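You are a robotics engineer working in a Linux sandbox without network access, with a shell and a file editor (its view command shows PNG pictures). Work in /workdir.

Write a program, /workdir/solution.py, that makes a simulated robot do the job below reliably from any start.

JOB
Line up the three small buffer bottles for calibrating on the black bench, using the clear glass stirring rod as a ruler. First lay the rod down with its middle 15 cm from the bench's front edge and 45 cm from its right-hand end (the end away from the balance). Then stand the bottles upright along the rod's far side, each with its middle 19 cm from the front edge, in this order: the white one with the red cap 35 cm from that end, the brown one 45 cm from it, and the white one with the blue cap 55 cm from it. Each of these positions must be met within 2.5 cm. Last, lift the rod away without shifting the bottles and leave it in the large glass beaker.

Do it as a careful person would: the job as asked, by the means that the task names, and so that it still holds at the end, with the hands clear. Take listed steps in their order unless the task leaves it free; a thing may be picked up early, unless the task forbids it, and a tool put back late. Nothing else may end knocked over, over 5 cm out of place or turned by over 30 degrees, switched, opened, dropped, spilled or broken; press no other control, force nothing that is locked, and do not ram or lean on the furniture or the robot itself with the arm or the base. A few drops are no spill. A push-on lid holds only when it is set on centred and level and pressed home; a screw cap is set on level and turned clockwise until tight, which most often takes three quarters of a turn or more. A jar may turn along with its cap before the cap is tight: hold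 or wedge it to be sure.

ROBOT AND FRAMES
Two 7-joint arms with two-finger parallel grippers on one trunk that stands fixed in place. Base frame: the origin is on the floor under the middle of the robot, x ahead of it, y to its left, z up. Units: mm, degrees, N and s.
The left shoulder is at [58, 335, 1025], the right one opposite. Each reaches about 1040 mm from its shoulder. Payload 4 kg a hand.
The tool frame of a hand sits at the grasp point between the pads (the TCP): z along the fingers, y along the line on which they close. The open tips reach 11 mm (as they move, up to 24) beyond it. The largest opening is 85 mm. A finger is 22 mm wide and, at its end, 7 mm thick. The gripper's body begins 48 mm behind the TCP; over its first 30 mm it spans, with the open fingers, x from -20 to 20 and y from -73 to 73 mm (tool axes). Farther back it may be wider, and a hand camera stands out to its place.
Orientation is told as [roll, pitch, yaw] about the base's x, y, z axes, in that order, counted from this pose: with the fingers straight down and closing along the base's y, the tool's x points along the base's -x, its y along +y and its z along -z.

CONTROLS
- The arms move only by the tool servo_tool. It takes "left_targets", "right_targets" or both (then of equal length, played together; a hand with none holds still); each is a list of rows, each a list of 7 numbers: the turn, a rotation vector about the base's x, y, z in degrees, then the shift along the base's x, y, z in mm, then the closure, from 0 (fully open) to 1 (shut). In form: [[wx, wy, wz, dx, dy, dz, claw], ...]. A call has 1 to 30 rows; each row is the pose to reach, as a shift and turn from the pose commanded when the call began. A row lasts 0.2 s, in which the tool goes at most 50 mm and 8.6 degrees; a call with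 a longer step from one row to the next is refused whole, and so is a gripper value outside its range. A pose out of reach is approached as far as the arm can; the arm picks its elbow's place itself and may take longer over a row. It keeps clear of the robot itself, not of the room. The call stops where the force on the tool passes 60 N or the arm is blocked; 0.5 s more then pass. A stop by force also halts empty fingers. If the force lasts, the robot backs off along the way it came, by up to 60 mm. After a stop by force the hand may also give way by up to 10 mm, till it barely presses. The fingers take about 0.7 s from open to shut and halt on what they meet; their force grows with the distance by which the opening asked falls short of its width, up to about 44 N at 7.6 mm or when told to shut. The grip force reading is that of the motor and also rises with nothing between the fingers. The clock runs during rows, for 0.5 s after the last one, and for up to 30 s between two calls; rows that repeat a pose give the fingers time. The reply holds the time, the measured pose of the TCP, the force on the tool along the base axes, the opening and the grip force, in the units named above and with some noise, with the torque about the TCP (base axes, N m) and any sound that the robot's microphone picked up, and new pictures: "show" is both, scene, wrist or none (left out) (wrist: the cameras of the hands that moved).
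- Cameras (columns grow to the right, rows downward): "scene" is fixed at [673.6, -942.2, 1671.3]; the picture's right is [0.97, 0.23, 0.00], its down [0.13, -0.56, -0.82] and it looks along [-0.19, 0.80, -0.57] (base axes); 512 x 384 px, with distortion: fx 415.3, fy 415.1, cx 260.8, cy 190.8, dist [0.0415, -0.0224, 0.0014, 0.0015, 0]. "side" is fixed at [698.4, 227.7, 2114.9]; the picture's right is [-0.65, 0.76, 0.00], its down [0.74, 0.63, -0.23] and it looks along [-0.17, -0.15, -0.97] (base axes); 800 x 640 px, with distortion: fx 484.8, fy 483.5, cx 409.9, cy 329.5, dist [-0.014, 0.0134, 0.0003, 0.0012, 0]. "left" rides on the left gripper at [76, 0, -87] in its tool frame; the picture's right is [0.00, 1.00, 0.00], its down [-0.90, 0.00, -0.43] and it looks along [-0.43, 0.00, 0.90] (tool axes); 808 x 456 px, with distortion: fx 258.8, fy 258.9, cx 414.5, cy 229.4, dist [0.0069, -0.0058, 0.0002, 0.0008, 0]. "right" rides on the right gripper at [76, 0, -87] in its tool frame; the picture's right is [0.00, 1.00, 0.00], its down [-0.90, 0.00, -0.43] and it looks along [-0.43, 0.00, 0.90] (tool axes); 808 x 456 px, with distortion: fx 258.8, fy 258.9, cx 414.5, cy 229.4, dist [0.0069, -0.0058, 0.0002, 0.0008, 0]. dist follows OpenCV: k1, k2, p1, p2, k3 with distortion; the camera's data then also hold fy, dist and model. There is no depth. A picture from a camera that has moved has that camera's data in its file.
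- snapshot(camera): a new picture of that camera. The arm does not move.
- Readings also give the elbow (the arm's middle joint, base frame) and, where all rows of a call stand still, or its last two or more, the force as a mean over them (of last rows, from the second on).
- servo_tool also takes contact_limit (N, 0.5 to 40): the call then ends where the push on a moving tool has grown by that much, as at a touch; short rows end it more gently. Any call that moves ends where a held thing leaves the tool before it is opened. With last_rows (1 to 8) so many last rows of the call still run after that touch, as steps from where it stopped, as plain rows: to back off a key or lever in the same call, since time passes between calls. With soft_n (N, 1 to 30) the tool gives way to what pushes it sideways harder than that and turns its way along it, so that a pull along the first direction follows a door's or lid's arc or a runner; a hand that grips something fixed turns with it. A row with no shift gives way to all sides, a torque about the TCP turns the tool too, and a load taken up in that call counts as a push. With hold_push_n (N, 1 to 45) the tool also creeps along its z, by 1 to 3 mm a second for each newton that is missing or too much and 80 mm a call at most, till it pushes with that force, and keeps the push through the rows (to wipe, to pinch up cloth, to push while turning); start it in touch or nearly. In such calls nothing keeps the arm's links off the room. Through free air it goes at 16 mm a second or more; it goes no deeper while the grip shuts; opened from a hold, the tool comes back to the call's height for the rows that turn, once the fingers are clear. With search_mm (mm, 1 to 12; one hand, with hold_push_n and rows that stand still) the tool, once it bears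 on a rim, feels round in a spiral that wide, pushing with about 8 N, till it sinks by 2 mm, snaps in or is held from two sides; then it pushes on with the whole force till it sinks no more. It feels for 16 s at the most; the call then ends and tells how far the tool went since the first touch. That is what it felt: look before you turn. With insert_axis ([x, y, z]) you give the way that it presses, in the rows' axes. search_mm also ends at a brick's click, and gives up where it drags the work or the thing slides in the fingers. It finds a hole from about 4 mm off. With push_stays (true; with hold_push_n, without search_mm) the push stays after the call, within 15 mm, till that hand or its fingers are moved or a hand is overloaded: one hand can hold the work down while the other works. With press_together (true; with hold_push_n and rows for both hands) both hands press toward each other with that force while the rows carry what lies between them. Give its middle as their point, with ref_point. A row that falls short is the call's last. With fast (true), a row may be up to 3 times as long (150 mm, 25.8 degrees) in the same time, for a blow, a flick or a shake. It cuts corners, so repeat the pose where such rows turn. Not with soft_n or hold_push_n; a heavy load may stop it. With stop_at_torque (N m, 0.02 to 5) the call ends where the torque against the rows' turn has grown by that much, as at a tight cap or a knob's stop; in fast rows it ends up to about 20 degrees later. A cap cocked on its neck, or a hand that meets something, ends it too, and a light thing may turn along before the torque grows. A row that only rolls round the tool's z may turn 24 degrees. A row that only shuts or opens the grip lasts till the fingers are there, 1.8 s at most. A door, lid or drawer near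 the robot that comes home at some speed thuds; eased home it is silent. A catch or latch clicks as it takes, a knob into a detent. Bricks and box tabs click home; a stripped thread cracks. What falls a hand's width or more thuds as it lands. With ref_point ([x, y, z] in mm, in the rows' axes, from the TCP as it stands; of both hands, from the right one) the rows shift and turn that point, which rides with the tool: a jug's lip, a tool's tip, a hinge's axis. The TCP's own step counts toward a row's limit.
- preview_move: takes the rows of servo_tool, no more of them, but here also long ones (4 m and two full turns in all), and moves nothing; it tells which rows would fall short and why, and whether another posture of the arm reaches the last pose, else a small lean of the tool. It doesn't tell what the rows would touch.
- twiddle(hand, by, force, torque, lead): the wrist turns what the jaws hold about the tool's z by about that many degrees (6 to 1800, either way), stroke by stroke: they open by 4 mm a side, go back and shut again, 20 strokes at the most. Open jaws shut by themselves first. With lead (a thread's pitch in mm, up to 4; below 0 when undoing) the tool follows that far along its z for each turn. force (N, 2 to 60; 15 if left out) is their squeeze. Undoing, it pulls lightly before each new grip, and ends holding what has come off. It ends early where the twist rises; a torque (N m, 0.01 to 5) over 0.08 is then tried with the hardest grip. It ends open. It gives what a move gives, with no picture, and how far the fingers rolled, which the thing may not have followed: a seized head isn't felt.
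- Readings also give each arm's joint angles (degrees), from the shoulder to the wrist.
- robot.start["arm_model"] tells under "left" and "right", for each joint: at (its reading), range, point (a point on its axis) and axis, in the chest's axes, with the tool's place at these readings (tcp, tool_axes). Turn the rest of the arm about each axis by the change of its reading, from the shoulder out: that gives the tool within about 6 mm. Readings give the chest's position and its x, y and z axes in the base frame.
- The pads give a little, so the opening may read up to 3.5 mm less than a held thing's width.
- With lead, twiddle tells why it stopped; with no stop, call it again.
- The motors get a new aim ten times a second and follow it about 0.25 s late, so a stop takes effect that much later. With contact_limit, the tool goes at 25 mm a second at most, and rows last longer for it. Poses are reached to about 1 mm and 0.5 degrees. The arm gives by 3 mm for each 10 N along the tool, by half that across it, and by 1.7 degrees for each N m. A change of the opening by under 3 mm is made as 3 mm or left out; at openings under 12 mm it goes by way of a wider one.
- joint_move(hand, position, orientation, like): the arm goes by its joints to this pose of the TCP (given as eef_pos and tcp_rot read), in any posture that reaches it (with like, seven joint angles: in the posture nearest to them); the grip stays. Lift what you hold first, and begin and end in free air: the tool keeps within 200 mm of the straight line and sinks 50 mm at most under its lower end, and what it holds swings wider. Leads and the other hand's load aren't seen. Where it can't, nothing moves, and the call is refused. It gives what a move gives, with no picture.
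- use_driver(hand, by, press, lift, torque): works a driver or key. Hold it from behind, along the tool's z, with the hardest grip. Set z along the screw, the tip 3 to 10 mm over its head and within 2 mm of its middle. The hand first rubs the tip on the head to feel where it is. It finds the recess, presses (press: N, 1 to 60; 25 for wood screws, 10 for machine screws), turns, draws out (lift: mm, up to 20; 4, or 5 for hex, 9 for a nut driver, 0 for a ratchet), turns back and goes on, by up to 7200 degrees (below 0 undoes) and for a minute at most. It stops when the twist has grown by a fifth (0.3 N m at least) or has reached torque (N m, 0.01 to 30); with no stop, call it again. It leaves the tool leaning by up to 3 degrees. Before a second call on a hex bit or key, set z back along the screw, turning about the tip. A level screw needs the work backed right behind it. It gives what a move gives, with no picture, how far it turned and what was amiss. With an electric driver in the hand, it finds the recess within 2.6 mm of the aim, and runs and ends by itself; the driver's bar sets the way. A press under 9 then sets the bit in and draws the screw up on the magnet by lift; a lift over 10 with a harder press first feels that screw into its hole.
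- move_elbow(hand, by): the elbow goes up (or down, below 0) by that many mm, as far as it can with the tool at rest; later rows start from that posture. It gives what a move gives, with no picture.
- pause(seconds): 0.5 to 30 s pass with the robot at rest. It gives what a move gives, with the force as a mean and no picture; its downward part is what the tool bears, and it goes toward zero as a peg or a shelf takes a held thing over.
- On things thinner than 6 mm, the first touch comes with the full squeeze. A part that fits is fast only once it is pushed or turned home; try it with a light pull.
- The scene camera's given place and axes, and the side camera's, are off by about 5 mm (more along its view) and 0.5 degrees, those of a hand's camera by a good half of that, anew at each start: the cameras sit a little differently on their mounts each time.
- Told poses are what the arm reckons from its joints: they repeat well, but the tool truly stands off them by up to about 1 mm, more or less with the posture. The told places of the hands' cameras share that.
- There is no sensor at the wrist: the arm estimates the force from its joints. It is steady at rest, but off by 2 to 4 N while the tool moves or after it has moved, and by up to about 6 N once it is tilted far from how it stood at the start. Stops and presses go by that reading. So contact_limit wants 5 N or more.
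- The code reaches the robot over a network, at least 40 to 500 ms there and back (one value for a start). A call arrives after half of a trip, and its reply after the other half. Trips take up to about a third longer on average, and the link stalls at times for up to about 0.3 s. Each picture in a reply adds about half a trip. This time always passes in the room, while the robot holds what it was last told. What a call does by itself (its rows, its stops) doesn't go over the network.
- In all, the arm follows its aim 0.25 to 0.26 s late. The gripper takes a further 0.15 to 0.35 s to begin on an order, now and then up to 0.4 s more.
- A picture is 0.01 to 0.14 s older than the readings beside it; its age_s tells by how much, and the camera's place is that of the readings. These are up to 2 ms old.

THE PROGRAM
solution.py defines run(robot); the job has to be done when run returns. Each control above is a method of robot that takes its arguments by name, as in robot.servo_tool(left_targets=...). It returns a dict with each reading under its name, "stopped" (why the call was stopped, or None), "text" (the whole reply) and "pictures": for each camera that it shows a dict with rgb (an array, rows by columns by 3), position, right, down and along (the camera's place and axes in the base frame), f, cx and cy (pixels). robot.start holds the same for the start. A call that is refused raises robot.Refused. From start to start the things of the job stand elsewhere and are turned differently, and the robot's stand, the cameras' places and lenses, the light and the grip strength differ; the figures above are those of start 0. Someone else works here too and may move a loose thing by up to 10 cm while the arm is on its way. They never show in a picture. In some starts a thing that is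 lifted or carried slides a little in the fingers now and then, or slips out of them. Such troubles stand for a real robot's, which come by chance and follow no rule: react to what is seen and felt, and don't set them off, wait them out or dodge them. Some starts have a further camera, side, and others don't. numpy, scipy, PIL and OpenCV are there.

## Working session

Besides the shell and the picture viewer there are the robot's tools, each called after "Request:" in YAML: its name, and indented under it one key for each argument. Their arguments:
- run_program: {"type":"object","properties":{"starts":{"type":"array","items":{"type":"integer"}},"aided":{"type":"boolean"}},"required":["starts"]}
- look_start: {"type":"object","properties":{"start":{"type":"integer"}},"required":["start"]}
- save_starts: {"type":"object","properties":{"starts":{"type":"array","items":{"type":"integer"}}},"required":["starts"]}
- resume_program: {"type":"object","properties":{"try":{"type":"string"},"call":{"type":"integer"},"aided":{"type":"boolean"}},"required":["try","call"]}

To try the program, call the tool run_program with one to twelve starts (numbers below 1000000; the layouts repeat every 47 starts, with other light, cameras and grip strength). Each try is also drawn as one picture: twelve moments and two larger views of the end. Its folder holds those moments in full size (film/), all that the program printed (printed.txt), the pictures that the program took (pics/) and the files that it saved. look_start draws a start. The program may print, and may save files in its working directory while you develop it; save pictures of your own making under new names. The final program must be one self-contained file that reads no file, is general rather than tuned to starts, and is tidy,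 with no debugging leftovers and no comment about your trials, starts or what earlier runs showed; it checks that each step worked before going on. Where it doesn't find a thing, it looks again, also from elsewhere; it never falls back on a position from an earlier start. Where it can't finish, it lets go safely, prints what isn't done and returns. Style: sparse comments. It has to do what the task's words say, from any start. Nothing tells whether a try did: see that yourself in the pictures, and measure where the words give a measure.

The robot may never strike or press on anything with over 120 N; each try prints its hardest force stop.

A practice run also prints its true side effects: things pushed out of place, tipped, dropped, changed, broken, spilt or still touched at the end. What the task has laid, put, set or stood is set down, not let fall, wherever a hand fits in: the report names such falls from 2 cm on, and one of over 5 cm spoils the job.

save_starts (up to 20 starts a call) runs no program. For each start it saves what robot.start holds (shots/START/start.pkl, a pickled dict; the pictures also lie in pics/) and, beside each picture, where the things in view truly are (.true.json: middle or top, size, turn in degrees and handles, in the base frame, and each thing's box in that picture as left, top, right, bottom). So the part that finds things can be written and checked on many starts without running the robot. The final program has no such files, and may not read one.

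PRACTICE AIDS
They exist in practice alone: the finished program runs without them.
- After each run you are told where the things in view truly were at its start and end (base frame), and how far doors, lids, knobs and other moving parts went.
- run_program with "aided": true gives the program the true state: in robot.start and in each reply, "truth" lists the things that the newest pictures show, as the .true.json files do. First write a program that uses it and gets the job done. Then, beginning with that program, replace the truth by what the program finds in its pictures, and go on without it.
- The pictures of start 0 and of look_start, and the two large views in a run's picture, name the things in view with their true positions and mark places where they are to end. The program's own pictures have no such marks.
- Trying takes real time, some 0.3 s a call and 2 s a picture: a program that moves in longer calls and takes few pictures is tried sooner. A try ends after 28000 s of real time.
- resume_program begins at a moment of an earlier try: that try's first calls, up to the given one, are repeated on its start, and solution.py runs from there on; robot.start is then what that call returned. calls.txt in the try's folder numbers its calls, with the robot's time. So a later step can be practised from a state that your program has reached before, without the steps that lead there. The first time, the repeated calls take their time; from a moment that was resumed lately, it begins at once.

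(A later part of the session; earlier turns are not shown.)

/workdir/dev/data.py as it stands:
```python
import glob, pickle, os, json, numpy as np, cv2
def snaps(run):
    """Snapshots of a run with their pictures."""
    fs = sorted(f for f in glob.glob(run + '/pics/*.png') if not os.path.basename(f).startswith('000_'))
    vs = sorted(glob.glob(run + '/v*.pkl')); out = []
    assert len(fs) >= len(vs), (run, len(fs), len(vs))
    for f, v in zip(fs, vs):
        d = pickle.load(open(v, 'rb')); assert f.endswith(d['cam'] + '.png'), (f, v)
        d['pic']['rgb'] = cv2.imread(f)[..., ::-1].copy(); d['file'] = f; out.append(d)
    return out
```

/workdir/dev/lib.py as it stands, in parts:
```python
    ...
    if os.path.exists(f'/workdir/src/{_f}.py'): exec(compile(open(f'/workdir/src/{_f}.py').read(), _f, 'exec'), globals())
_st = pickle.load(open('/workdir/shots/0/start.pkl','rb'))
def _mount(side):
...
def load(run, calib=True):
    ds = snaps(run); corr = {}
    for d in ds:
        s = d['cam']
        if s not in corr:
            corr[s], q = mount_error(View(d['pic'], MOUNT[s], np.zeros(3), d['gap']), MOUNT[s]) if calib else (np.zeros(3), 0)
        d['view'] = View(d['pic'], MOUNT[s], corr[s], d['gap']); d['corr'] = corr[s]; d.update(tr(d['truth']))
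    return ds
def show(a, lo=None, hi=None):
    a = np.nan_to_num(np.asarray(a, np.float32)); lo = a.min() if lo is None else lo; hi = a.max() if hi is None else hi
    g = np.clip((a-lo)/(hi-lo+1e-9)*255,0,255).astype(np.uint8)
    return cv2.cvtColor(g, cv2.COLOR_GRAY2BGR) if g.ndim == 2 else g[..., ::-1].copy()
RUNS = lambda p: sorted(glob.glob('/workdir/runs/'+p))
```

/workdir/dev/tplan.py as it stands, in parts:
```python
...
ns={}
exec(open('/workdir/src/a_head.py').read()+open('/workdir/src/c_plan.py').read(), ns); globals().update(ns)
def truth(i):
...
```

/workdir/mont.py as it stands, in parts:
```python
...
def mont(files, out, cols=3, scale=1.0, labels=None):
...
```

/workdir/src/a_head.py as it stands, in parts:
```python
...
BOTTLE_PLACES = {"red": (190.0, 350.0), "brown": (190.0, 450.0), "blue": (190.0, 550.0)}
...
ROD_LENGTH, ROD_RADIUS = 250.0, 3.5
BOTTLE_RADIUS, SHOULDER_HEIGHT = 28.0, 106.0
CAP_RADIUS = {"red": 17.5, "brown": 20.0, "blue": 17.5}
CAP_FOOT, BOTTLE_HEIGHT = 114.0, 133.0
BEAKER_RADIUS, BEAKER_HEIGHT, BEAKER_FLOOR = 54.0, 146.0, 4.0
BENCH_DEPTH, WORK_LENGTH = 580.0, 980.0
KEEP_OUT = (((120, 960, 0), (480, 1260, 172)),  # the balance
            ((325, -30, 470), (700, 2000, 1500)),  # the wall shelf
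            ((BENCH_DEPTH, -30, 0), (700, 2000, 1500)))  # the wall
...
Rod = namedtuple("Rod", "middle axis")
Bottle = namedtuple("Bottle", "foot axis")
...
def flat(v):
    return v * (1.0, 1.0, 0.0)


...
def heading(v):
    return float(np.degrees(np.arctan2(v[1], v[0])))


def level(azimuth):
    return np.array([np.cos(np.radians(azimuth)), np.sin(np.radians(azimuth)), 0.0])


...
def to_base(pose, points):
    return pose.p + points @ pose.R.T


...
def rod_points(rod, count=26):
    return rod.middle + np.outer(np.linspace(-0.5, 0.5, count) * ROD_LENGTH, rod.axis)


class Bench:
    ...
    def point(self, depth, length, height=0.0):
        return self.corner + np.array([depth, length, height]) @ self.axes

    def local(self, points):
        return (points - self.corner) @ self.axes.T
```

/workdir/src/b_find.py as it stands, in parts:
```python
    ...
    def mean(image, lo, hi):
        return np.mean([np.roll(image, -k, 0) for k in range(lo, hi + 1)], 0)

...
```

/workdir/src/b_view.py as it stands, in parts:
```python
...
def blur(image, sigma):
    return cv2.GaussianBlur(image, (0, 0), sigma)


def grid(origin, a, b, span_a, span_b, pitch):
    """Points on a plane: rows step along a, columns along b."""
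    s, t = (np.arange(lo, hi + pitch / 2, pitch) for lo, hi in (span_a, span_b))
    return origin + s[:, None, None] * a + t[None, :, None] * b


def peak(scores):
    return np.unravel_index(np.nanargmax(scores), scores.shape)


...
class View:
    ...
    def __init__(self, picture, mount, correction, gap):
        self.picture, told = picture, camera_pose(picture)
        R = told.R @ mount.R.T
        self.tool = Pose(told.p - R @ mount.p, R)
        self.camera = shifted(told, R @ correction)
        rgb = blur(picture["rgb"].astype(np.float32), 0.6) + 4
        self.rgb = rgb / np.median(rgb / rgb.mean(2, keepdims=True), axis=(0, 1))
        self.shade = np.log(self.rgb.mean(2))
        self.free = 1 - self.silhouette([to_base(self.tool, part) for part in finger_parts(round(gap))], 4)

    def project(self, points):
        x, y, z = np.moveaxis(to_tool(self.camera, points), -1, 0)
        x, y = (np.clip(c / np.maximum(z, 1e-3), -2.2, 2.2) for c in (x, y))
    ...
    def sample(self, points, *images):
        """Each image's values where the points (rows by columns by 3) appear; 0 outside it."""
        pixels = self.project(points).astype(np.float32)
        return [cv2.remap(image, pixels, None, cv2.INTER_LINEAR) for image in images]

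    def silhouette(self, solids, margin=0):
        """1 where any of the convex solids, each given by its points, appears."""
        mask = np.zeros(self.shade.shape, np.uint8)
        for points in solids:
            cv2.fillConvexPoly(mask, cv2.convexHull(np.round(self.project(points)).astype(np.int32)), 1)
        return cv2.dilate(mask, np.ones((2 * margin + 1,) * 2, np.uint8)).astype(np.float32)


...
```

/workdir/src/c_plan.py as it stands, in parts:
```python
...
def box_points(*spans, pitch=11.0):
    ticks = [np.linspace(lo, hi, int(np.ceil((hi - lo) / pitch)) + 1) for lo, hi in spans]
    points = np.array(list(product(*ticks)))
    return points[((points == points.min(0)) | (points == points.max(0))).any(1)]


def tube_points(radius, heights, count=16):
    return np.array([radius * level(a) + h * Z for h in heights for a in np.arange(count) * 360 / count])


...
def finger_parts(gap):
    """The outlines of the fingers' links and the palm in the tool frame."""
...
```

View /workdir/view/a.png

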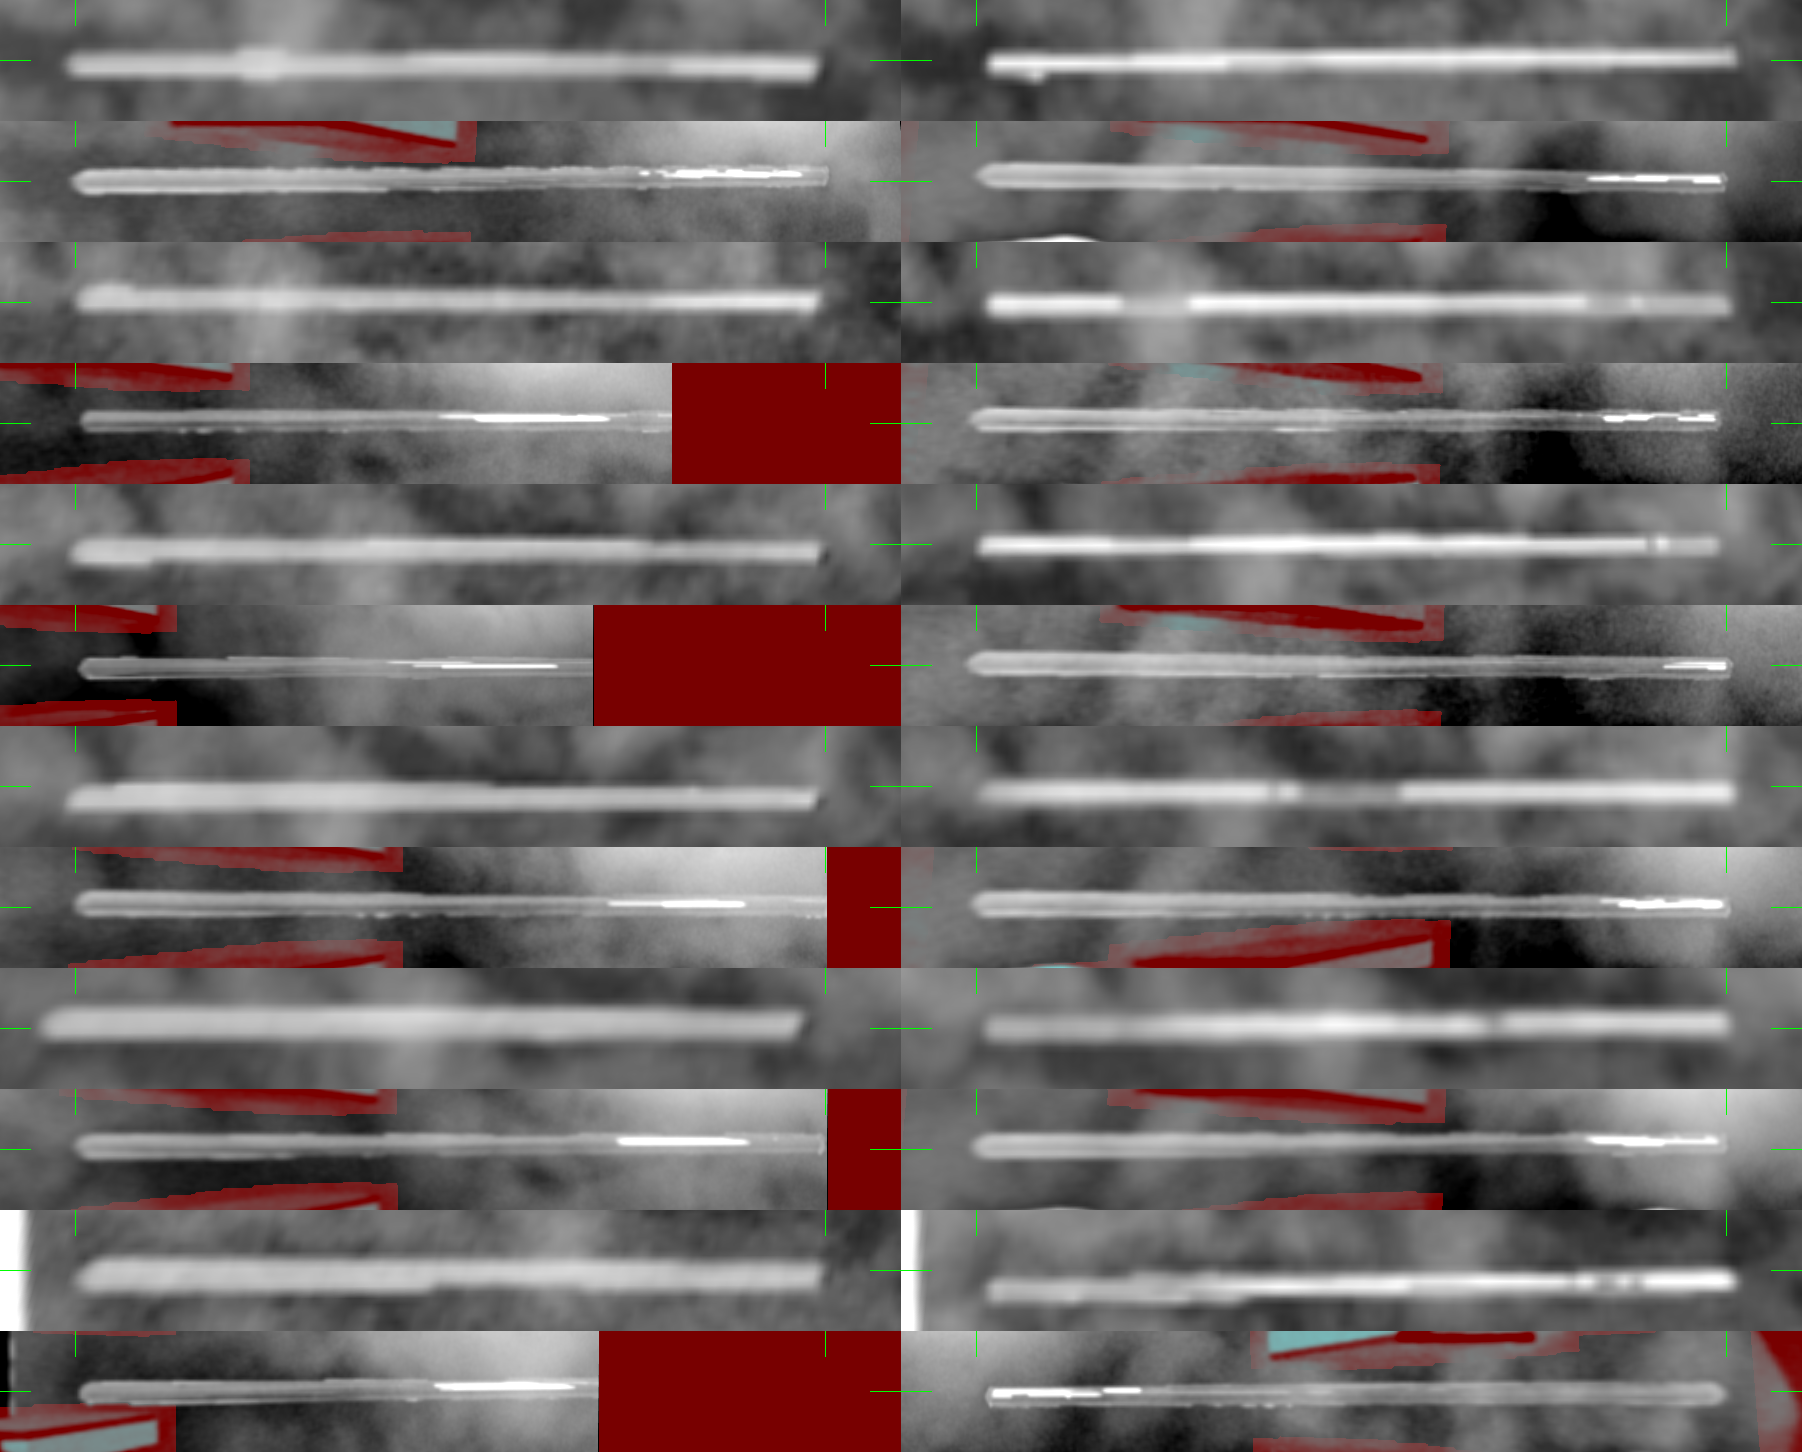

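```bash
cd /workdir && cat > /tmp/t6.py <<'EOF'
import sys; sys.path.insert(0,'/workdir/dev')
from lib import *
np.set_printoptions(precision=2,suppress=True,linewidth=200)
S={}; ims=[]
for r in RUNS('012_*'):
    ds=load(r)
    for k,d in enumerate(ds[:4]):
        v=d['view']; b=d['bench']
        s,f=v.sample(grid(b.corner,X,Y,(20,500),(20,900),5),v.shade,v.free); m=np.median(s[f>.5])
        F=np.dstack([np.log(v.rgb[...,0]/v.rgb[...,1]),np.log(v.rgb[...,2]/v.rgb[...,1]),v.shade-m])
        def add(name,P):
            x,f=v.sample(P[None],F,v.free); S.setdefault(name,[]).append(x[f>.9])
        add('bench',grid(b.corner,X,Y,(20,120),(20,500),7).reshape(-1,3))
        for n,bo in d['bottles'].items():
            add(n+' cap',bo.foot+np.vstack([tube_points(q,(120,128)) for q in (4,8,12)]))
            add(n+' sh',bo.foot+np.vstack([tube_points(q,(60,75)) for q in (16,22)]))
            add(n+' body',bo.foot+np.vstack([tube_points(q,(10,25,40)) for q in (10,16,22)]))
        if k in (0,2):
            s,f=v.sample(grid(d['beaker']+146*Z,-X,-Y,(-80,80),(-90,90),0.6),v.shade,v.free); im=show(s,m-.6,m+1.6)
            for a in range(0,360,30): cv2.circle(im,(int(150+54/.6*np.cos(a/57.3)),int(133+54/.6*np.sin(a/57.3))),1,(0,255,0),-1)
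            ims.append(im)
for n,x in S.items():
    x=np.vstack(x); print(f'{n:11}',*(np.percentile(x[:,c],[2,10,50,90,98]) for c in range(3)))
mont(ims,'/workdir/view/a.png',cols=6)
EOF
python3 /tmp/t6.py
```

```text
bench       [-0.05 -0.04 -0.02  0.    0.02] [-0.03 -0.01  0.01  0.04  0.05] [-0.16 -0.02  0.26  0.54  0.74]
red cap     [1.01 1.14 1.45 1.66 1.76] [-0.15 -0.12 -0.07 -0.04 -0.01] [0.07 0.51 0.87 0.96 1.01]
red sh      [-0.06 -0.05 -0.03  0.15  1.42] [-0.07 -0.03  0.03  0.06  0.1 ] [0.61 0.89 1.55 1.78 1.85]
red body    [-0.06 -0.04 -0.03  0.    0.12] [-0.09 -0.02  0.02  0.05  0.09] [0.21 0.94 1.51 1.74 1.85]
brown cap   [-0.04 -0.02  0.02  0.06  0.09] [-0.07 -0.05 -0.01  0.03  0.05] [-1.29 -0.7  -0.48 -0.15  0.06]
brown sh    [-0.05 -0.01  0.57  0.9   1.13] [-0.82 -0.61 -0.3   0.02  0.06] [-1.24 -1.   -0.6   1.03  1.62]
brown body  [-0.09 -0.04  0.48  0.76  0.96] [-0.99 -0.81 -0.28  0.04  0.27] [-1.17 -0.91 -0.34  1.59  1.71]
blue cap    [-1.14 -1.11 -1.01 -0.74 -0.58] [0.67 0.73 0.83 0.93 1.  ] [0.38 0.72 0.95 1.06 1.12]
blue sh     [-0.7  -0.05 -0.03  0.01  0.26] [-0.04 -0.01  0.03  0.07  0.84] [0.62 1.02 1.53 1.74 1.83]
blue body   [-0.05 -0.04 -0.02  0.01  0.18] [-0.04 -0.01  0.02  0.04  0.06] [0.69 1.08 1.48 1.67 1.74]
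```

View /workdir/view/a.png

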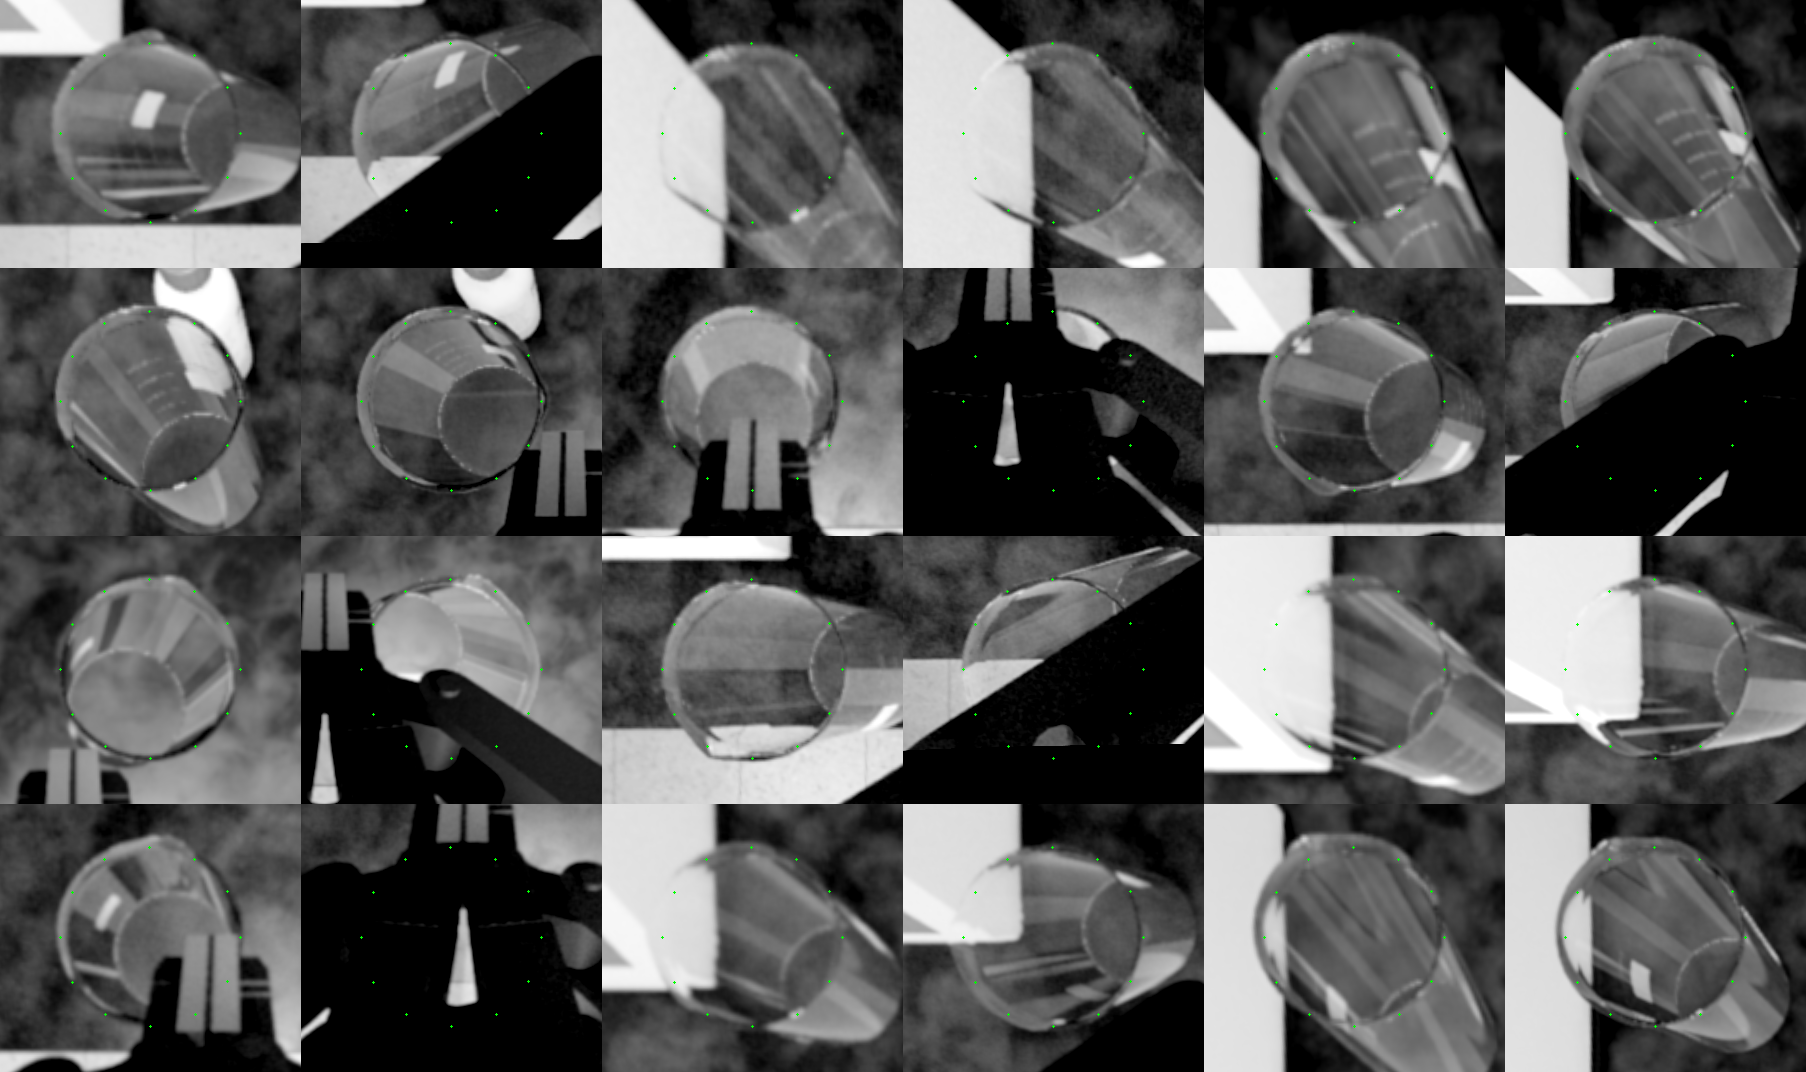

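```bash
cd /workdir && python3 - <<'EOF'
s=open('src/b_view.py').read()
s=s.replace('''        self.free = 1 - self.silhouette([to_base(self.tool, part) for part in finger_parts(round(gap))], 4)
''','''        self.free = 1 - self.silhouette([to_base(self.tool, part) for part in finger_parts(round(gap))], 4)
        slope = sum(cv2.Sobel(np.log(self.rgb), -1, *way, scale=1 / 8) ** 2 for way in ((0, 1), (1, 0))).mean(2)
        self.edges = self.free * slope / (slope + 9 * np.median(slope))
''')
s=s.replace('''    def silhouette(self''','''    def detail(self, points):
        """How densely the pixels cover a level plane at the points; 1 at 400 mm below the camera."""
        away = self.camera.p - points
        return (400 ** 2 * np.abs(away[..., 2]) / np.linalg.norm(away, axis=-1) ** 3).astype(np.float32)

    def silhouette(self''')
s=s.replace('''def peak(scores):''','''def ramp(values, lo, hi):
    return np.clip((values - lo) / (hi - lo), 0, 1)


def peak(scores):''')
open('src/b_view.py','w').write(s)
EOF
cat >> src/b_find.py <<'EOF'


def search_area(bench, near, reach, pitch):
    """Places on the bench top: all of it, or those within reach of a place."""
    if near is None:
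        return grid(bench.corner, bench.inward, bench.along, (-60, BENCH_DEPTH + 40), (-60, WORK_LENGTH + 60), pitch)
    return grid(flat(near) + bench.height * Z, bench.inward, bench.along, (-reach, reach), (-reach, reach), pitch)


def spread(image, kernel):
    return cv2.filter2D(image.astype(np.float32), -1, kernel.astype(np.float32), borderType=cv2.BORDER_CONSTANT)


def offsets(radius, pitch):
    ticks = np.arange(-int(radius / pitch) - 3, int(radius / pitch) + 4) * pitch
    return ticks[:, None] + 1j * ticks


def circle_fit(views, places, circles, width=1.2):
    """For each place, how well level circles (height, radius) round it follow the edges that are seen."""
    pitch = np.linalg.norm(places[0, 1] - places[0, 0])
    total, seen = 0, 0.15 * len(circles)
    for view, (height, radius) in product(views, circles):
        points = places + height * Z
        shade, edges, free = view.sample(points, view.shade, view.edges, view.free)
        across = cv2.Sobel(shade, -1, 0, 1) + 1j * cv2.Sobel(shade, -1, 1, 0)
        weight = view.detail(points)
        grain = weight * edges * np.exp(2j * np.angle(across))
        out = offsets(radius + 2 * width, pitch)
        ring = np.exp(-0.5 * ((np.abs(out) - radius) / max(width, 0.7 * pitch)) ** 2)
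        radial = ring / ring.sum() * np.exp(2j * np.angle(out))
        total = total + spread(grain.real, radial.real) + spread(grain.imag, radial.imag)
        seen = seen + spread(weight * free, ring / ring.sum())
    return total / seen


def disc_fit(views, places, discs):
    """For each place, how far level discs (height, radius, an image for each view) round it are filled."""
    pitch = np.linalg.norm(places[0, 1] - places[0, 0])
    total, seen = 0, 0.05 * len(discs)
    for (k, view), (height, radius, images) in product(enumerate(views), discs):
        points = places + height * Z
        image, free = view.sample(points, images[k], view.free)
        disc = ramp(np.abs(offsets(radius, pitch)), radius + pitch / 2, radius - pitch / 2)
        weight = free * view.detail(points)
        total = total + spread(weight * image, disc / disc.sum())
        seen = seen + spread(weight, disc / disc.sum())
    return total / seen


def colours(view, bench):
    """How much each pixel looks like each of the bottles' colours."""
    shade, free = view.sample(search_area(bench, None, 0, 10.0)[8:-8, 8:-8], view.shade, view.free)
    light = view.shade - np.percentile(shade[free > 0.9], 40)
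    red, blue = (np.log(view.rgb[..., k] / view.rgb[..., 1]) for k in (0, 2))
    found = {"red": ramp(red, 0.55, 0.95) * ramp(blue, -0.45, -0.3) * ramp(light, -0.3, 0.1),
             "blue": ramp(blue - red, 0.7, 1.3),
             "brown": ramp(red, 0.12, 0.35) * ramp(blue, -0.06, -0.18) * ramp(light, 0.7, 0.3),
             "white": ramp(light, 0.65, 1.0),
             "black": ramp(light, 0.1, -0.35)}
    return {name: image.astype(np.float32) for name, image in found.items()}


def bottle_looks(views, bench, name):
    """Images of what the cap, the shoulder and the body of the bottle look like, for each view."""
    looks = []
    for c in (colours(view, bench) for view in views):
        if name == "brown":
            glass = np.maximum(c["brown"], 0.4 * c["black"])
            looks.append((c["black"] * (1 - 0.5 * c["brown"]), glass, np.maximum(glass, 0.8 * c["white"])))
        else:
            body = np.maximum.reduce([c["white"], c["red"], c["blue"]])
            looks.append((c[name], body, body))
    return zip(*looks)


def find_bottle(views, bench, name, near=None, reach=0.0):
    """The bottle where it stands, or None."""
    cap, shoulder, body = bottle_looks(views, bench, name)
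    radius = CAP_RADIUS[name]

    def likeness(places):
        parts = ([(BOTTLE_HEIGHT, radius, cap), (CAP_FOOT, radius, cap)],
                 [(BODY_HEIGHT, BOTTLE_RADIUS - 2, shoulder)],
                 [(height, BOTTLE_RADIUS - 2, body) for height in (4, 45)])
        return np.prod([np.maximum(disc_fit(views, places, discs), 0) for discs in parts], 0) ** (1 / 3)

    places = search_area(bench, near, reach + 35, 3.0)
    rough = likeness(places)
    places = search_area(bench, places[peak(rough)], 45, 0.6)
    outline = circle_fit(views, places, [(BOTTLE_HEIGHT, radius), (CAP_FOOT, radius), (BODY_HEIGHT, BOTTLE_RADIUS)])
    fine = likeness(places)
    best = peak(fine + outline)
    return Bottle(places[best], Z), fine[best], outline[best], rough


def find_beaker(views, bench, near=None, reach=0.0):
    """The middle of the beaker's foot, or None."""
    places = search_area(bench, near, reach + 65, 1.5)
    scores = (2 * circle_fit(views, places, [(BEAKER_HEIGHT, BEAKER_RADIUS + 1)], 2.0)
              + circle_fit(views, places, [(BEAKER_FLOOR, BEAKER_RADIUS - 3)], 2.0)) / 3
    return places[peak(scores)], scores.max(), scores
EOF
python3 - <<'EOF'
s=open('/workdir/src/a_head.py').read()
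s=s.replace("BOTTLE_RADIUS, SHOULDER_HEIGHT = 28.0, 106.0","BOTTLE_RADIUS, BODY_HEIGHT, SHOULDER_HEIGHT = 28.0, 88.0, 106.0")
open('/workdir/src/a_head.py','w').write(s)
EOF
cat > /tmp/t7.py <<'EOF'
import sys; sys.path.insert(0,'/workdir/dev')
from lib import *
np.set_printoptions(precision=1,suppress=True,linewidth=200)
def second(sc,r):
    sc=sc.copy(); i,j=peak(sc); sc[max(0,i-r):i+r,max(0,j-r):j+r]=-1; return sc.max()
for r in RUNS('012_*')+RUNS('011_start[1-4]'):
    ds=load(r); vs=[d['view'] for d in ds[:2]]; t=time.time(); d=ds[1]; b=d['bench']; s=r[-7:]
    for n in BOTTLE_PLACES:
        bo,q,o,ro=find_bottle(vs,b,n); s+=f' | {(bo.foot-d["bottles"][n].foot)[:2]} {q:.2f}/{second(ro,15):.2f} {o:.2f}'
    p,q,sc=find_beaker(vs,b); s+=f' | {(p-d["beaker"])[:2]} {q:.2f}/{second(sc,20):.2f}'
    print(s,f'{time.time()-t:.1f}s')
EOF
python3 /tmp/t7.py
```

```text
start47 | [-1.2 -1.2] 0.90/0.14 0.38 | [-0.8 -1.8] 0.81/0.44 0.22 | [ 4.  -1.6] 0.89/0.80 0.30 | [0.  2.5] 0.33/0.13 1.0s
start48 | [2.4 0.4] 0.91/0.19 0.39 | [0.4 1.2] 0.76/0.45 0.27 | [1.2 2. ] 0.91/0.79 0.39 | [-2.5 -1. ] 0.24/0.15 0.9s
start49 | [2.4 0.4] 0.90/0.19 0.42 | [3.  0.4] 0.81/0.45 0.33 | [3.  0.4] 0.90/0.75 0.39 | [3.5 0.5] 0.34/0.15 0.9s
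start50 | [3.6 1.4] 0.88/0.23 0.32 | [2.4 1. ] 0.81/0.43 0.24 | [3.4 0.8] 0.84/0.79 0.36 | [2.  1.5] 0.36/0.12 0.9s
start51 | [1.4 1.8] 0.91/0.18 0.36 | [0.6 0.6] 0.80/0.48 0.19 | [1. 3.] 0.92/0.82 0.35 | [1.5 1.5] 0.30/0.14 0.9s
start52 | [ 2.8 -3. ] 0.90/0.19 0.41 | [ 2. -1.] 0.77/0.43 0.33 | [2.6 0.4] 0.90/0.84 0.43 | [0.  1.5] 0.36/0.15 0.9s
start53 | [-1.6  0.6] 0.90/0.18 0.40 | [-0.8  0.6] 0.75/0.45 0.25 | [-0.8 -0.4] 0.91/0.84 0.36 | [ 1.5 -1. ] 0.34/0.15 0.9s
start54 | [2.2 0.4] 0.90/0.22 0.41 | [1.  0.6] 0.82/0.45 0.27 | [0.8 1.2] 0.92/0.83 0.39 | [-1.  -0.5] 0.30/0.12 0.9s
start55 | [ 1.4 -0.2] 0.92/0.17 0.41 | [ 1.6 -0.8] 0.80/0.43 0.25 | [3.  0.4] 0.92/0.79 0.42 | [0.5 0.5] 0.26/0.15 0.9s
start56 | [-0.4 -3.8] 0.90/0.16 0.34 | [ 1.2 -3.8] 0.75/0.45 0.19 | [6.6 0. ] 0.90/0.81 0.35 | [3. 1.] 0.29/0.15 0.9s
start57 | [2.4 2.4] 0.91/0.19 0.42 | [-0.6  2.2] 0.76/0.45 0.28 | [1.6 2.8] 0.90/0.78 0.40 | [2. 2.] 0.29/0.15 0.9s
start58 | [0.8 0.2] 0.90/0.20 0.38 | [-2.  -0.2] 0.77/0.45 0.24 | [4.6 0. ] 0.89/0.79 0.31 | [3.5 2.5] 0.33/0.14 0.9s
_start1 | [0.6 3.4] 0.90/0.22 0.40 | [-1.4  3. ] 0.78/0.44 0.28 | [ 4.2 -0.4] 0.87/0.79 0.36 | [ 3.5 -1. ] 0.29/0.16 0.9s
_start2 | [-1.2  0.4] 0.90/0.19 0.41 | [-1.8  0.4] 0.81/0.44 0.30 | [ 1.2 -0.2] 0.91/0.80 0.38 | [ 2. -1.] 0.33/0.14 0.9s
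_start3 | [ 0.6 -0.4] 0.92/0.15 0.39 | [2.4 0.4] 0.80/0.45 0.22 | [4.  2.6] 0.85/0.76 0.33 | [2. 3.] 0.35/0.13 1.0s
_start4 | [3.2 1.2] 0.90/0.22 0.39 | [3.6 1.8] 0.83/0.47 0.24 | [4.  1.2] 0.91/0.82 0.41 | [1.5 1.5] 0.41/0.13 1.0s
```

```bash
cd /workdir && python3 - <<'EOF'
s=open('src/b_find.py').read()
s=s[:s.index('def find_bottle(')]
s+='''def find_bottle(views, bench, name, near=None, reach=0.0):
    """The bottle where it stands, or None."""
    cap, shoulder, body = bottle_looks(views, bench, name)
    top = [(BOTTLE_HEIGHT, CAP_RADIUS[name]), (CAP_FOOT, CAP_RADIUS[name])]
    parts = ([(*disc, cap) for disc in top],
             [(BODY_HEIGHT, BOTTLE_RADIUS - 2, shoulder)],
             [(height, BOTTLE_RADIUS - 2, body) for height in (4, 45)])
    for span, pitch in ((reach + 35, 2.5), (45, 0.6)):
        places = search_area(bench, near, span, pitch)
        filled = np.prod([np.maximum(disc_fit(views, places, discs), 0) for discs in parts], 0) ** (1 / 3)
        outline = circle_fit(views, places, [*top, (BODY_HEIGHT, BOTTLE_RADIUS)])
        best = peak(filled + outline)
        near = places[best]
        LOG.append((filled[best], outline[best], filled + outline))
    return Bottle(near, Z) if filled[best] > 0.6 and outline[best] > 0.1 else None


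def find_beaker(views, bench, near=None, reach=0.0):
    """The middle of the beaker's foot, or None."""
    places = search_area(bench, near, reach + 65, 1.5)
    scores = (2 * circle_fit(views, places, [(BEAKER_HEIGHT, BEAKER_RADIUS + 1)], 2.0)
              + circle_fit(views, places, [(BEAKER_FLOOR, BEAKER_RADIUS - 3)], 2.0)) / 3
    LOG.append((scores.max(), 0, scores))
    return places[peak(scores)] if scores.max() > 0.2 else None


def find_rod(views, bench, solids, guess=None):
    """The rod where it lies, or None; solids are what may hide it. A guess is only refined."""
    clear = [view.free * (1 - view.silhouette(solids, 2)) for view in views]

    def best_line(middle, reach, pitch, azimuths):
        points = search_area(bench, middle, reach, pitch) + ROD_RADIUS * Z
        depth, length, _ = np.moveaxis(bench.local(points), -1, 0)
        on_top = (depth > 2) & (depth < BENCH_DEPTH) & (length > 2)
        planes = []
        for view, mask in zip(views, clear):
            shade, free = view.sample(points, view.shade, mask)
            planes.append(np.dstack([shade, (free > 0.99) * on_top * view.detail(points)]))
        centre, band, flank = (len(points) - 1) / 2, 2 * int(2.5 / pitch) + 1, round(6.5 / pitch)
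        span, best = (int(ROD_LENGTH / pitch) | 1, 1), (-np.inf, None)
        for azimuth in azimuths:
            axis = bench.local(bench.corner + level(azimuth))[:2]
            to_plane = np.array([[axis[1], -axis[0]], [axis[0], axis[1]]])
            to_plane = np.column_stack([to_plane, centre - to_plane @ (centre, centre)])
            total, seen = 0, 0.15
            for plane in planes:
                turned = cv2.warpAffine(plane, to_plane, points.shape[:2], flags=cv2.WARP_INVERSE_MAP | cv2.INTER_LINEAR)
                shade = cv2.blur(turned[..., 0], (int(8 / pitch) | 1, band))
                weight = cv2.erode(turned[..., 1], np.ones((2 * flank + band, 1)))
                ridge = shade - np.maximum(np.roll(shade, flank, 0), np.roll(shade, -flank, 0))
                total = total + weight * (np.clip(ridge, -0.05, 0.2) - 0.03)
                seen = seen + cv2.blur(weight, span, borderType=cv2.BORDER_CONSTANT)
            scores = cv2.blur(total, span, borderType=cv2.BORDER_CONSTANT) / seen
            row, column = peak(scores)
            if scores[row, column] > best[0]:
                j, i = (to_plane @ (column, row, 1) - centre) * pitch
                best = scores[row, column], Rod(flat(middle) + bench.point(i, j, ROD_RADIUS) - flat(bench.corner),
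                                                level(azimuth))
        LOG.append((best[0], 0, None))
        return best

    if guess is None:
        guess = best_line(bench.point(BENCH_DEPTH / 2, WORK_LENGTH / 2), 570, 2.0, np.arange(0, 180, 2))[1]
    score, rod = best_line(guess.middle, 160, 0.5, heading(guess.axis) + np.arange(-3, 3.1, 0.25))
    return rod if score > 0.04 else None


def solids(bench, bottles, beaker):
    """The outlines of the balance, the bottles and the beaker."""
    found = [np.array([bench.point(*corner) for corner in product(*zip(*BALANCE))])]
    for bottle in bottles.values():
        found.append(bottle.foot + np.vstack([tube_points(BOTTLE_RADIUS + 2, (0, BODY_HEIGHT + 8)),
                                              tube_points(21, (BOTTLE_HEIGHT,))]))
    if beaker is not None:
        found.append(beaker + tube_points(BEAKER_RADIUS + 5, (0, BEAKER_HEIGHT)))
    return found
'''
open('src/b_find.py','w').write(s)
s=open('src/a_head.py').read()
s=s.replace("KEEP_OUT = (((120, 960, 0), (480, 1260, 172)),  # the balance\n","BALANCE = ((120, 960, 0), (480, 1260, 172))\nKEEP_OUT = (BALANCE,\n")
open('src/a_head.py','w').write(s)
s=open('dev/lib.py').read()
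s=s.replace("_st = pickle","LOG = []\ndef second(sc,r):\n    sc=sc.copy(); i,j=peak(sc); sc[max(0,i-r):i+r,max(0,j-r):j+r]=-1; return sc.max()\nnp.set_printoptions(precision=1,suppress=True,linewidth=200)\n_st = pickle",1)
open('dev/lib.py','w').write(s)
EOF
cat > /tmp/t8.py <<'EOF'
import sys; sys.path.insert(0,'/workdir/dev')
from lib import *
def rerr(rod,T): return 'NONE' if rod is None else f'{(rod.middle-T.middle)[:2]} {(heading(rod.axis)-heading(T.axis)+90)%180-90:.1f}d'
for r in RUNS('012_*'):
    ds=load(r); vs=[d['view'] for d in ds[:2]]; t=time.time(); d=ds[1]; b=d['bench']; s=r[-7:]
    LOG.clear(); bo=find_bottle(vs,b,'blue'); s+=f' blue {LOG[0][2].max():.2f}/{second(LOG[0][2],15):.2f}'
    LOG.clear(); bo=find_bottle(vs,b,'brown'); s+=f' brown {LOG[0][2].max():.2f}/{second(LOG[0][2],15):.2f}'; t=time.time()
    LOG.clear(); rod=find_rod(vs,b,solids(b,d['bottles'],d['beaker'])); s+=f' rod {rerr(rod,d["rod"])} {LOG[0][0]:.3f} {LOG[1][0]:.3f} {time.time()-t:.1f}s'
    hide=rod_points(d['rod'])[[0,-1]]; hide=np.vstack([hide+o for o in box_points((-12,12),(-12,12),(0,1))])
    LOG.clear(); rod=find_rod(vs,b,solids(b,d['bottles'],d['beaker'])+[hide]); s+=f' false {LOG[0][0]:.3f} {LOG[1][0]:.3f}'
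    LOG.clear(); rod=find_rod(vs,b,solids(b,d['bottles'],None)+[hide]); s+=f' nobeaker {LOG[0][0]:.3f} {LOG[1][0]:.3f}'
    print(s)
for r in RUNS('01[01]_*'):
    s=r[-7:]; names=iter(BOTTLE_PLACES)
    for d in load(r):
        v=[d['view']]; b=d['bench']; LOG.clear(); off=np.array([4.,-5,0])
        if '_rerod' in d['who']:
            rod=find_rod(v,b,solids(b,d['bottles'],d['beaker']),Rod(d['rod'].middle+off,d['rod'].axis)); s+=f' | rod {rerr(rod,d["rod"])} {LOG[0][0]:.2f}'
        if '_rebot' in d['who']:
            n=next(names); T=d['bottles'][n].foot; bo=find_bottle(v,b,n,T+off,20); s+=f' | {n} {bo and (bo.foot-T)[:2]} {LOG[1][0]:.2f} {LOG[1][1]:.2f}'
        if '_rebeak' in d['who']:
            p=find_beaker(v,b,d['beaker']+off,110); s+=f' | beaker {p if p is None else (p-d["beaker"])[:2]} {LOG[0][0]:.2f}/{second(LOG[0][2],20):.2f}'
    print(s)
EOF
python3 /tmp/t8.py
```

```text
start47 blue 1.17/0.90 brown 1.02/0.48 rod [ 1.5 -2. ] -0.2d 0.132 0.143 1.0s false 0.020 0.000 nobeaker 0.052 0.044
start48 blue 1.28/0.88 brown 1.03/0.47 rod [1.5 0. ] 0.5d 0.141 0.144 1.0s false 0.014 0.002 nobeaker 0.016 0.033
start49 blue 1.26/0.83 brown 1.11/0.49 rod [3.5 0. ] 0.0d 0.144 0.144 1.1s false 0.019 0.000 nobeaker 0.070 0.072
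start50 blue 1.17/0.88 brown 1.06/0.45 rod [ 0.5 -0.5] -0.2d 0.100 0.142 1.1s false 0.016 0.015 nobeaker 0.025 0.037
start51 blue 1.25/0.90 brown 0.98/0.56 rod [2. 4.] 0.2d 0.137 0.142 1.1s false 0.023 0.013 nobeaker 0.023 0.012
start52 blue 1.29/0.91 brown 1.07/0.46 rod [ 1.5 -0.5] 0.0d 0.140 0.142 1.2s false 0.020 0.035 nobeaker 0.047 0.050
start53 blue 1.26/0.92 brown 1.00/0.51 rod [0. 1.] 0.0d 0.140 0.140 1.2s false 0.024 0.010 nobeaker 0.024 0.010
start54 blue 1.29/0.89 brown 1.08/0.53 rod [ 1. -2.] 0.2d 0.142 0.142 1.3s false 0.012 0.003 nobeaker 0.039 0.043
start55 blue 1.31/0.88 brown 1.04/0.46 rod [ 1.  -0.5] -0.2d 0.143 0.146 1.5s false 0.016 0.000 nobeaker 0.053 0.067
start56 blue 1.23/0.92 brown 0.94/0.52 rod [ 2.5 -2.5] -0.5d 0.108 0.144 1.3s false 0.021 0.008 nobeaker 0.023 0.029
start57 blue 1.27/0.89 brown 1.03/0.52 rod [2.  0.5] 0.0d 0.114 0.143 1.3s false 0.019 0.001 nobeaker 0.045 0.049
start58 blue 1.20/0.88 brown 1.00/0.51 rod [ 2.  -0.5] 0.0d 0.101 0.133 1.3s false 0.020 0.004 nobeaker 0.038 0.042
_start0 | rod [  0.  -30.5] 0.0d 0.15 | red [2.1 0.6] 0.96 0.61 | brown None 0.55 0.31 | blue [2.2 1.2] 0.92 0.51 | rod [1. 4.] 0.0d 0.16 | beaker [ 12.  166.5] 0.41/0.38
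start13 | rod [1.4 3.5] 1.0d 0.16 | rod [ 0.5 -0.5] 0.5d 0.16 | red [3.4 0.6] 0.97 0.51 | brown [2.8 0.6] 0.69 0.31 | blue [3.4 0. ] 0.94 0.51 | rod [-1.   0.5] -0.5d 0.16 | rod [-1.5  0.5] 0.0d 0.16 | beaker [ -69. -153.] 0.30/0.28
_start1 | rod [-1.  -7.5] 0.5d 0.16 | red [1.5 1.9] 0.96 0.67 | brown [0.2 1.9] 0.61 0.36 | blue [2.7 0.6] 0.93 0.61 | rod [-1. -1.] -0.2d 0.16 | beaker [1.5 3. ] 0.33/0.19
start13 | rod [ 1.4 -0. ] 0.8d 0.16 | red [3.4 0.6] 0.97 0.52 | brown [2.8 0.6] 0.70 0.30 | blue [3.4 0. ] 0.93 0.51 | rod [-1. -1.] 0.5d 0.16 | beaker [-120.  -109.5] 0.28/0.28
_start2 | rod [ -4.1 -73.8] -1.8d 0.16 | red [1.5 1.2] 0.95 0.66 | brown [-0.4  1.2] 0.63 0.28 | blue [2.1 0. ] 0.92 0.51 | rod [-1. -3.] -0.2d 0.16 | beaker [1.5 1.5] 0.26/0.13
_start3 | rod [0.6 1.5] -0.5d 0.15 | red [2.1 0.6] 0.95 0.64 | brown [0.2 0.6] 0.64 0.34 | blue [0.9 1.2] 0.83 0.44 | rod [1. 0.] -0.2d 0.16 | beaker [0. 3.] 0.24/0.23
_start4 | rod [ -1.7 -28. ] -0.5d 0.15 | red [1.5 1.3] 0.96 0.66 | brown None 0.55 0.30 | blue [2.1 0. ] 0.94 0.60 | rod [-2.5 -2. ] 0.0d 0.16 | beaker [-3.  3.] 0.28/0.27
_start5 | rod [ -1.8 -24.6] 0.5d 0.15 | red [0.9 1.2] 0.95 0.75 | brown None 0.54 0.38 | blue [ 0.3 -1.9] 0.82 0.56 | rod [-1. -6.] 0.5d 0.16 | beaker [  10.5 -171. ] 0.31/0.28
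_start6 | rod [   5.  -151.1] 2.8d 0.15 | red [2.7 1.3] 0.95 0.72 | brown [2.1 1.3] 0.63 0.32 | blue [ 1.5 -0.6] 0.91 0.53 | rod [1.4 4.5] 0.5d 0.16 | beaker [1.5 3. ] 0.30/0.16
_start7 | rod [ -1. -51.] 0.0d 0.16 | rod [0.5 1.5] 0.2d 0.16 | red [2.7 0.6] 0.95 0.66 | brown None 0.55 0.34 | blue [2.1 0.6] 0.92 0.58 | rod [-0. -1.] 0.5d 0.16 | beaker [  58.5 -160.5] 0.33/0.31
```

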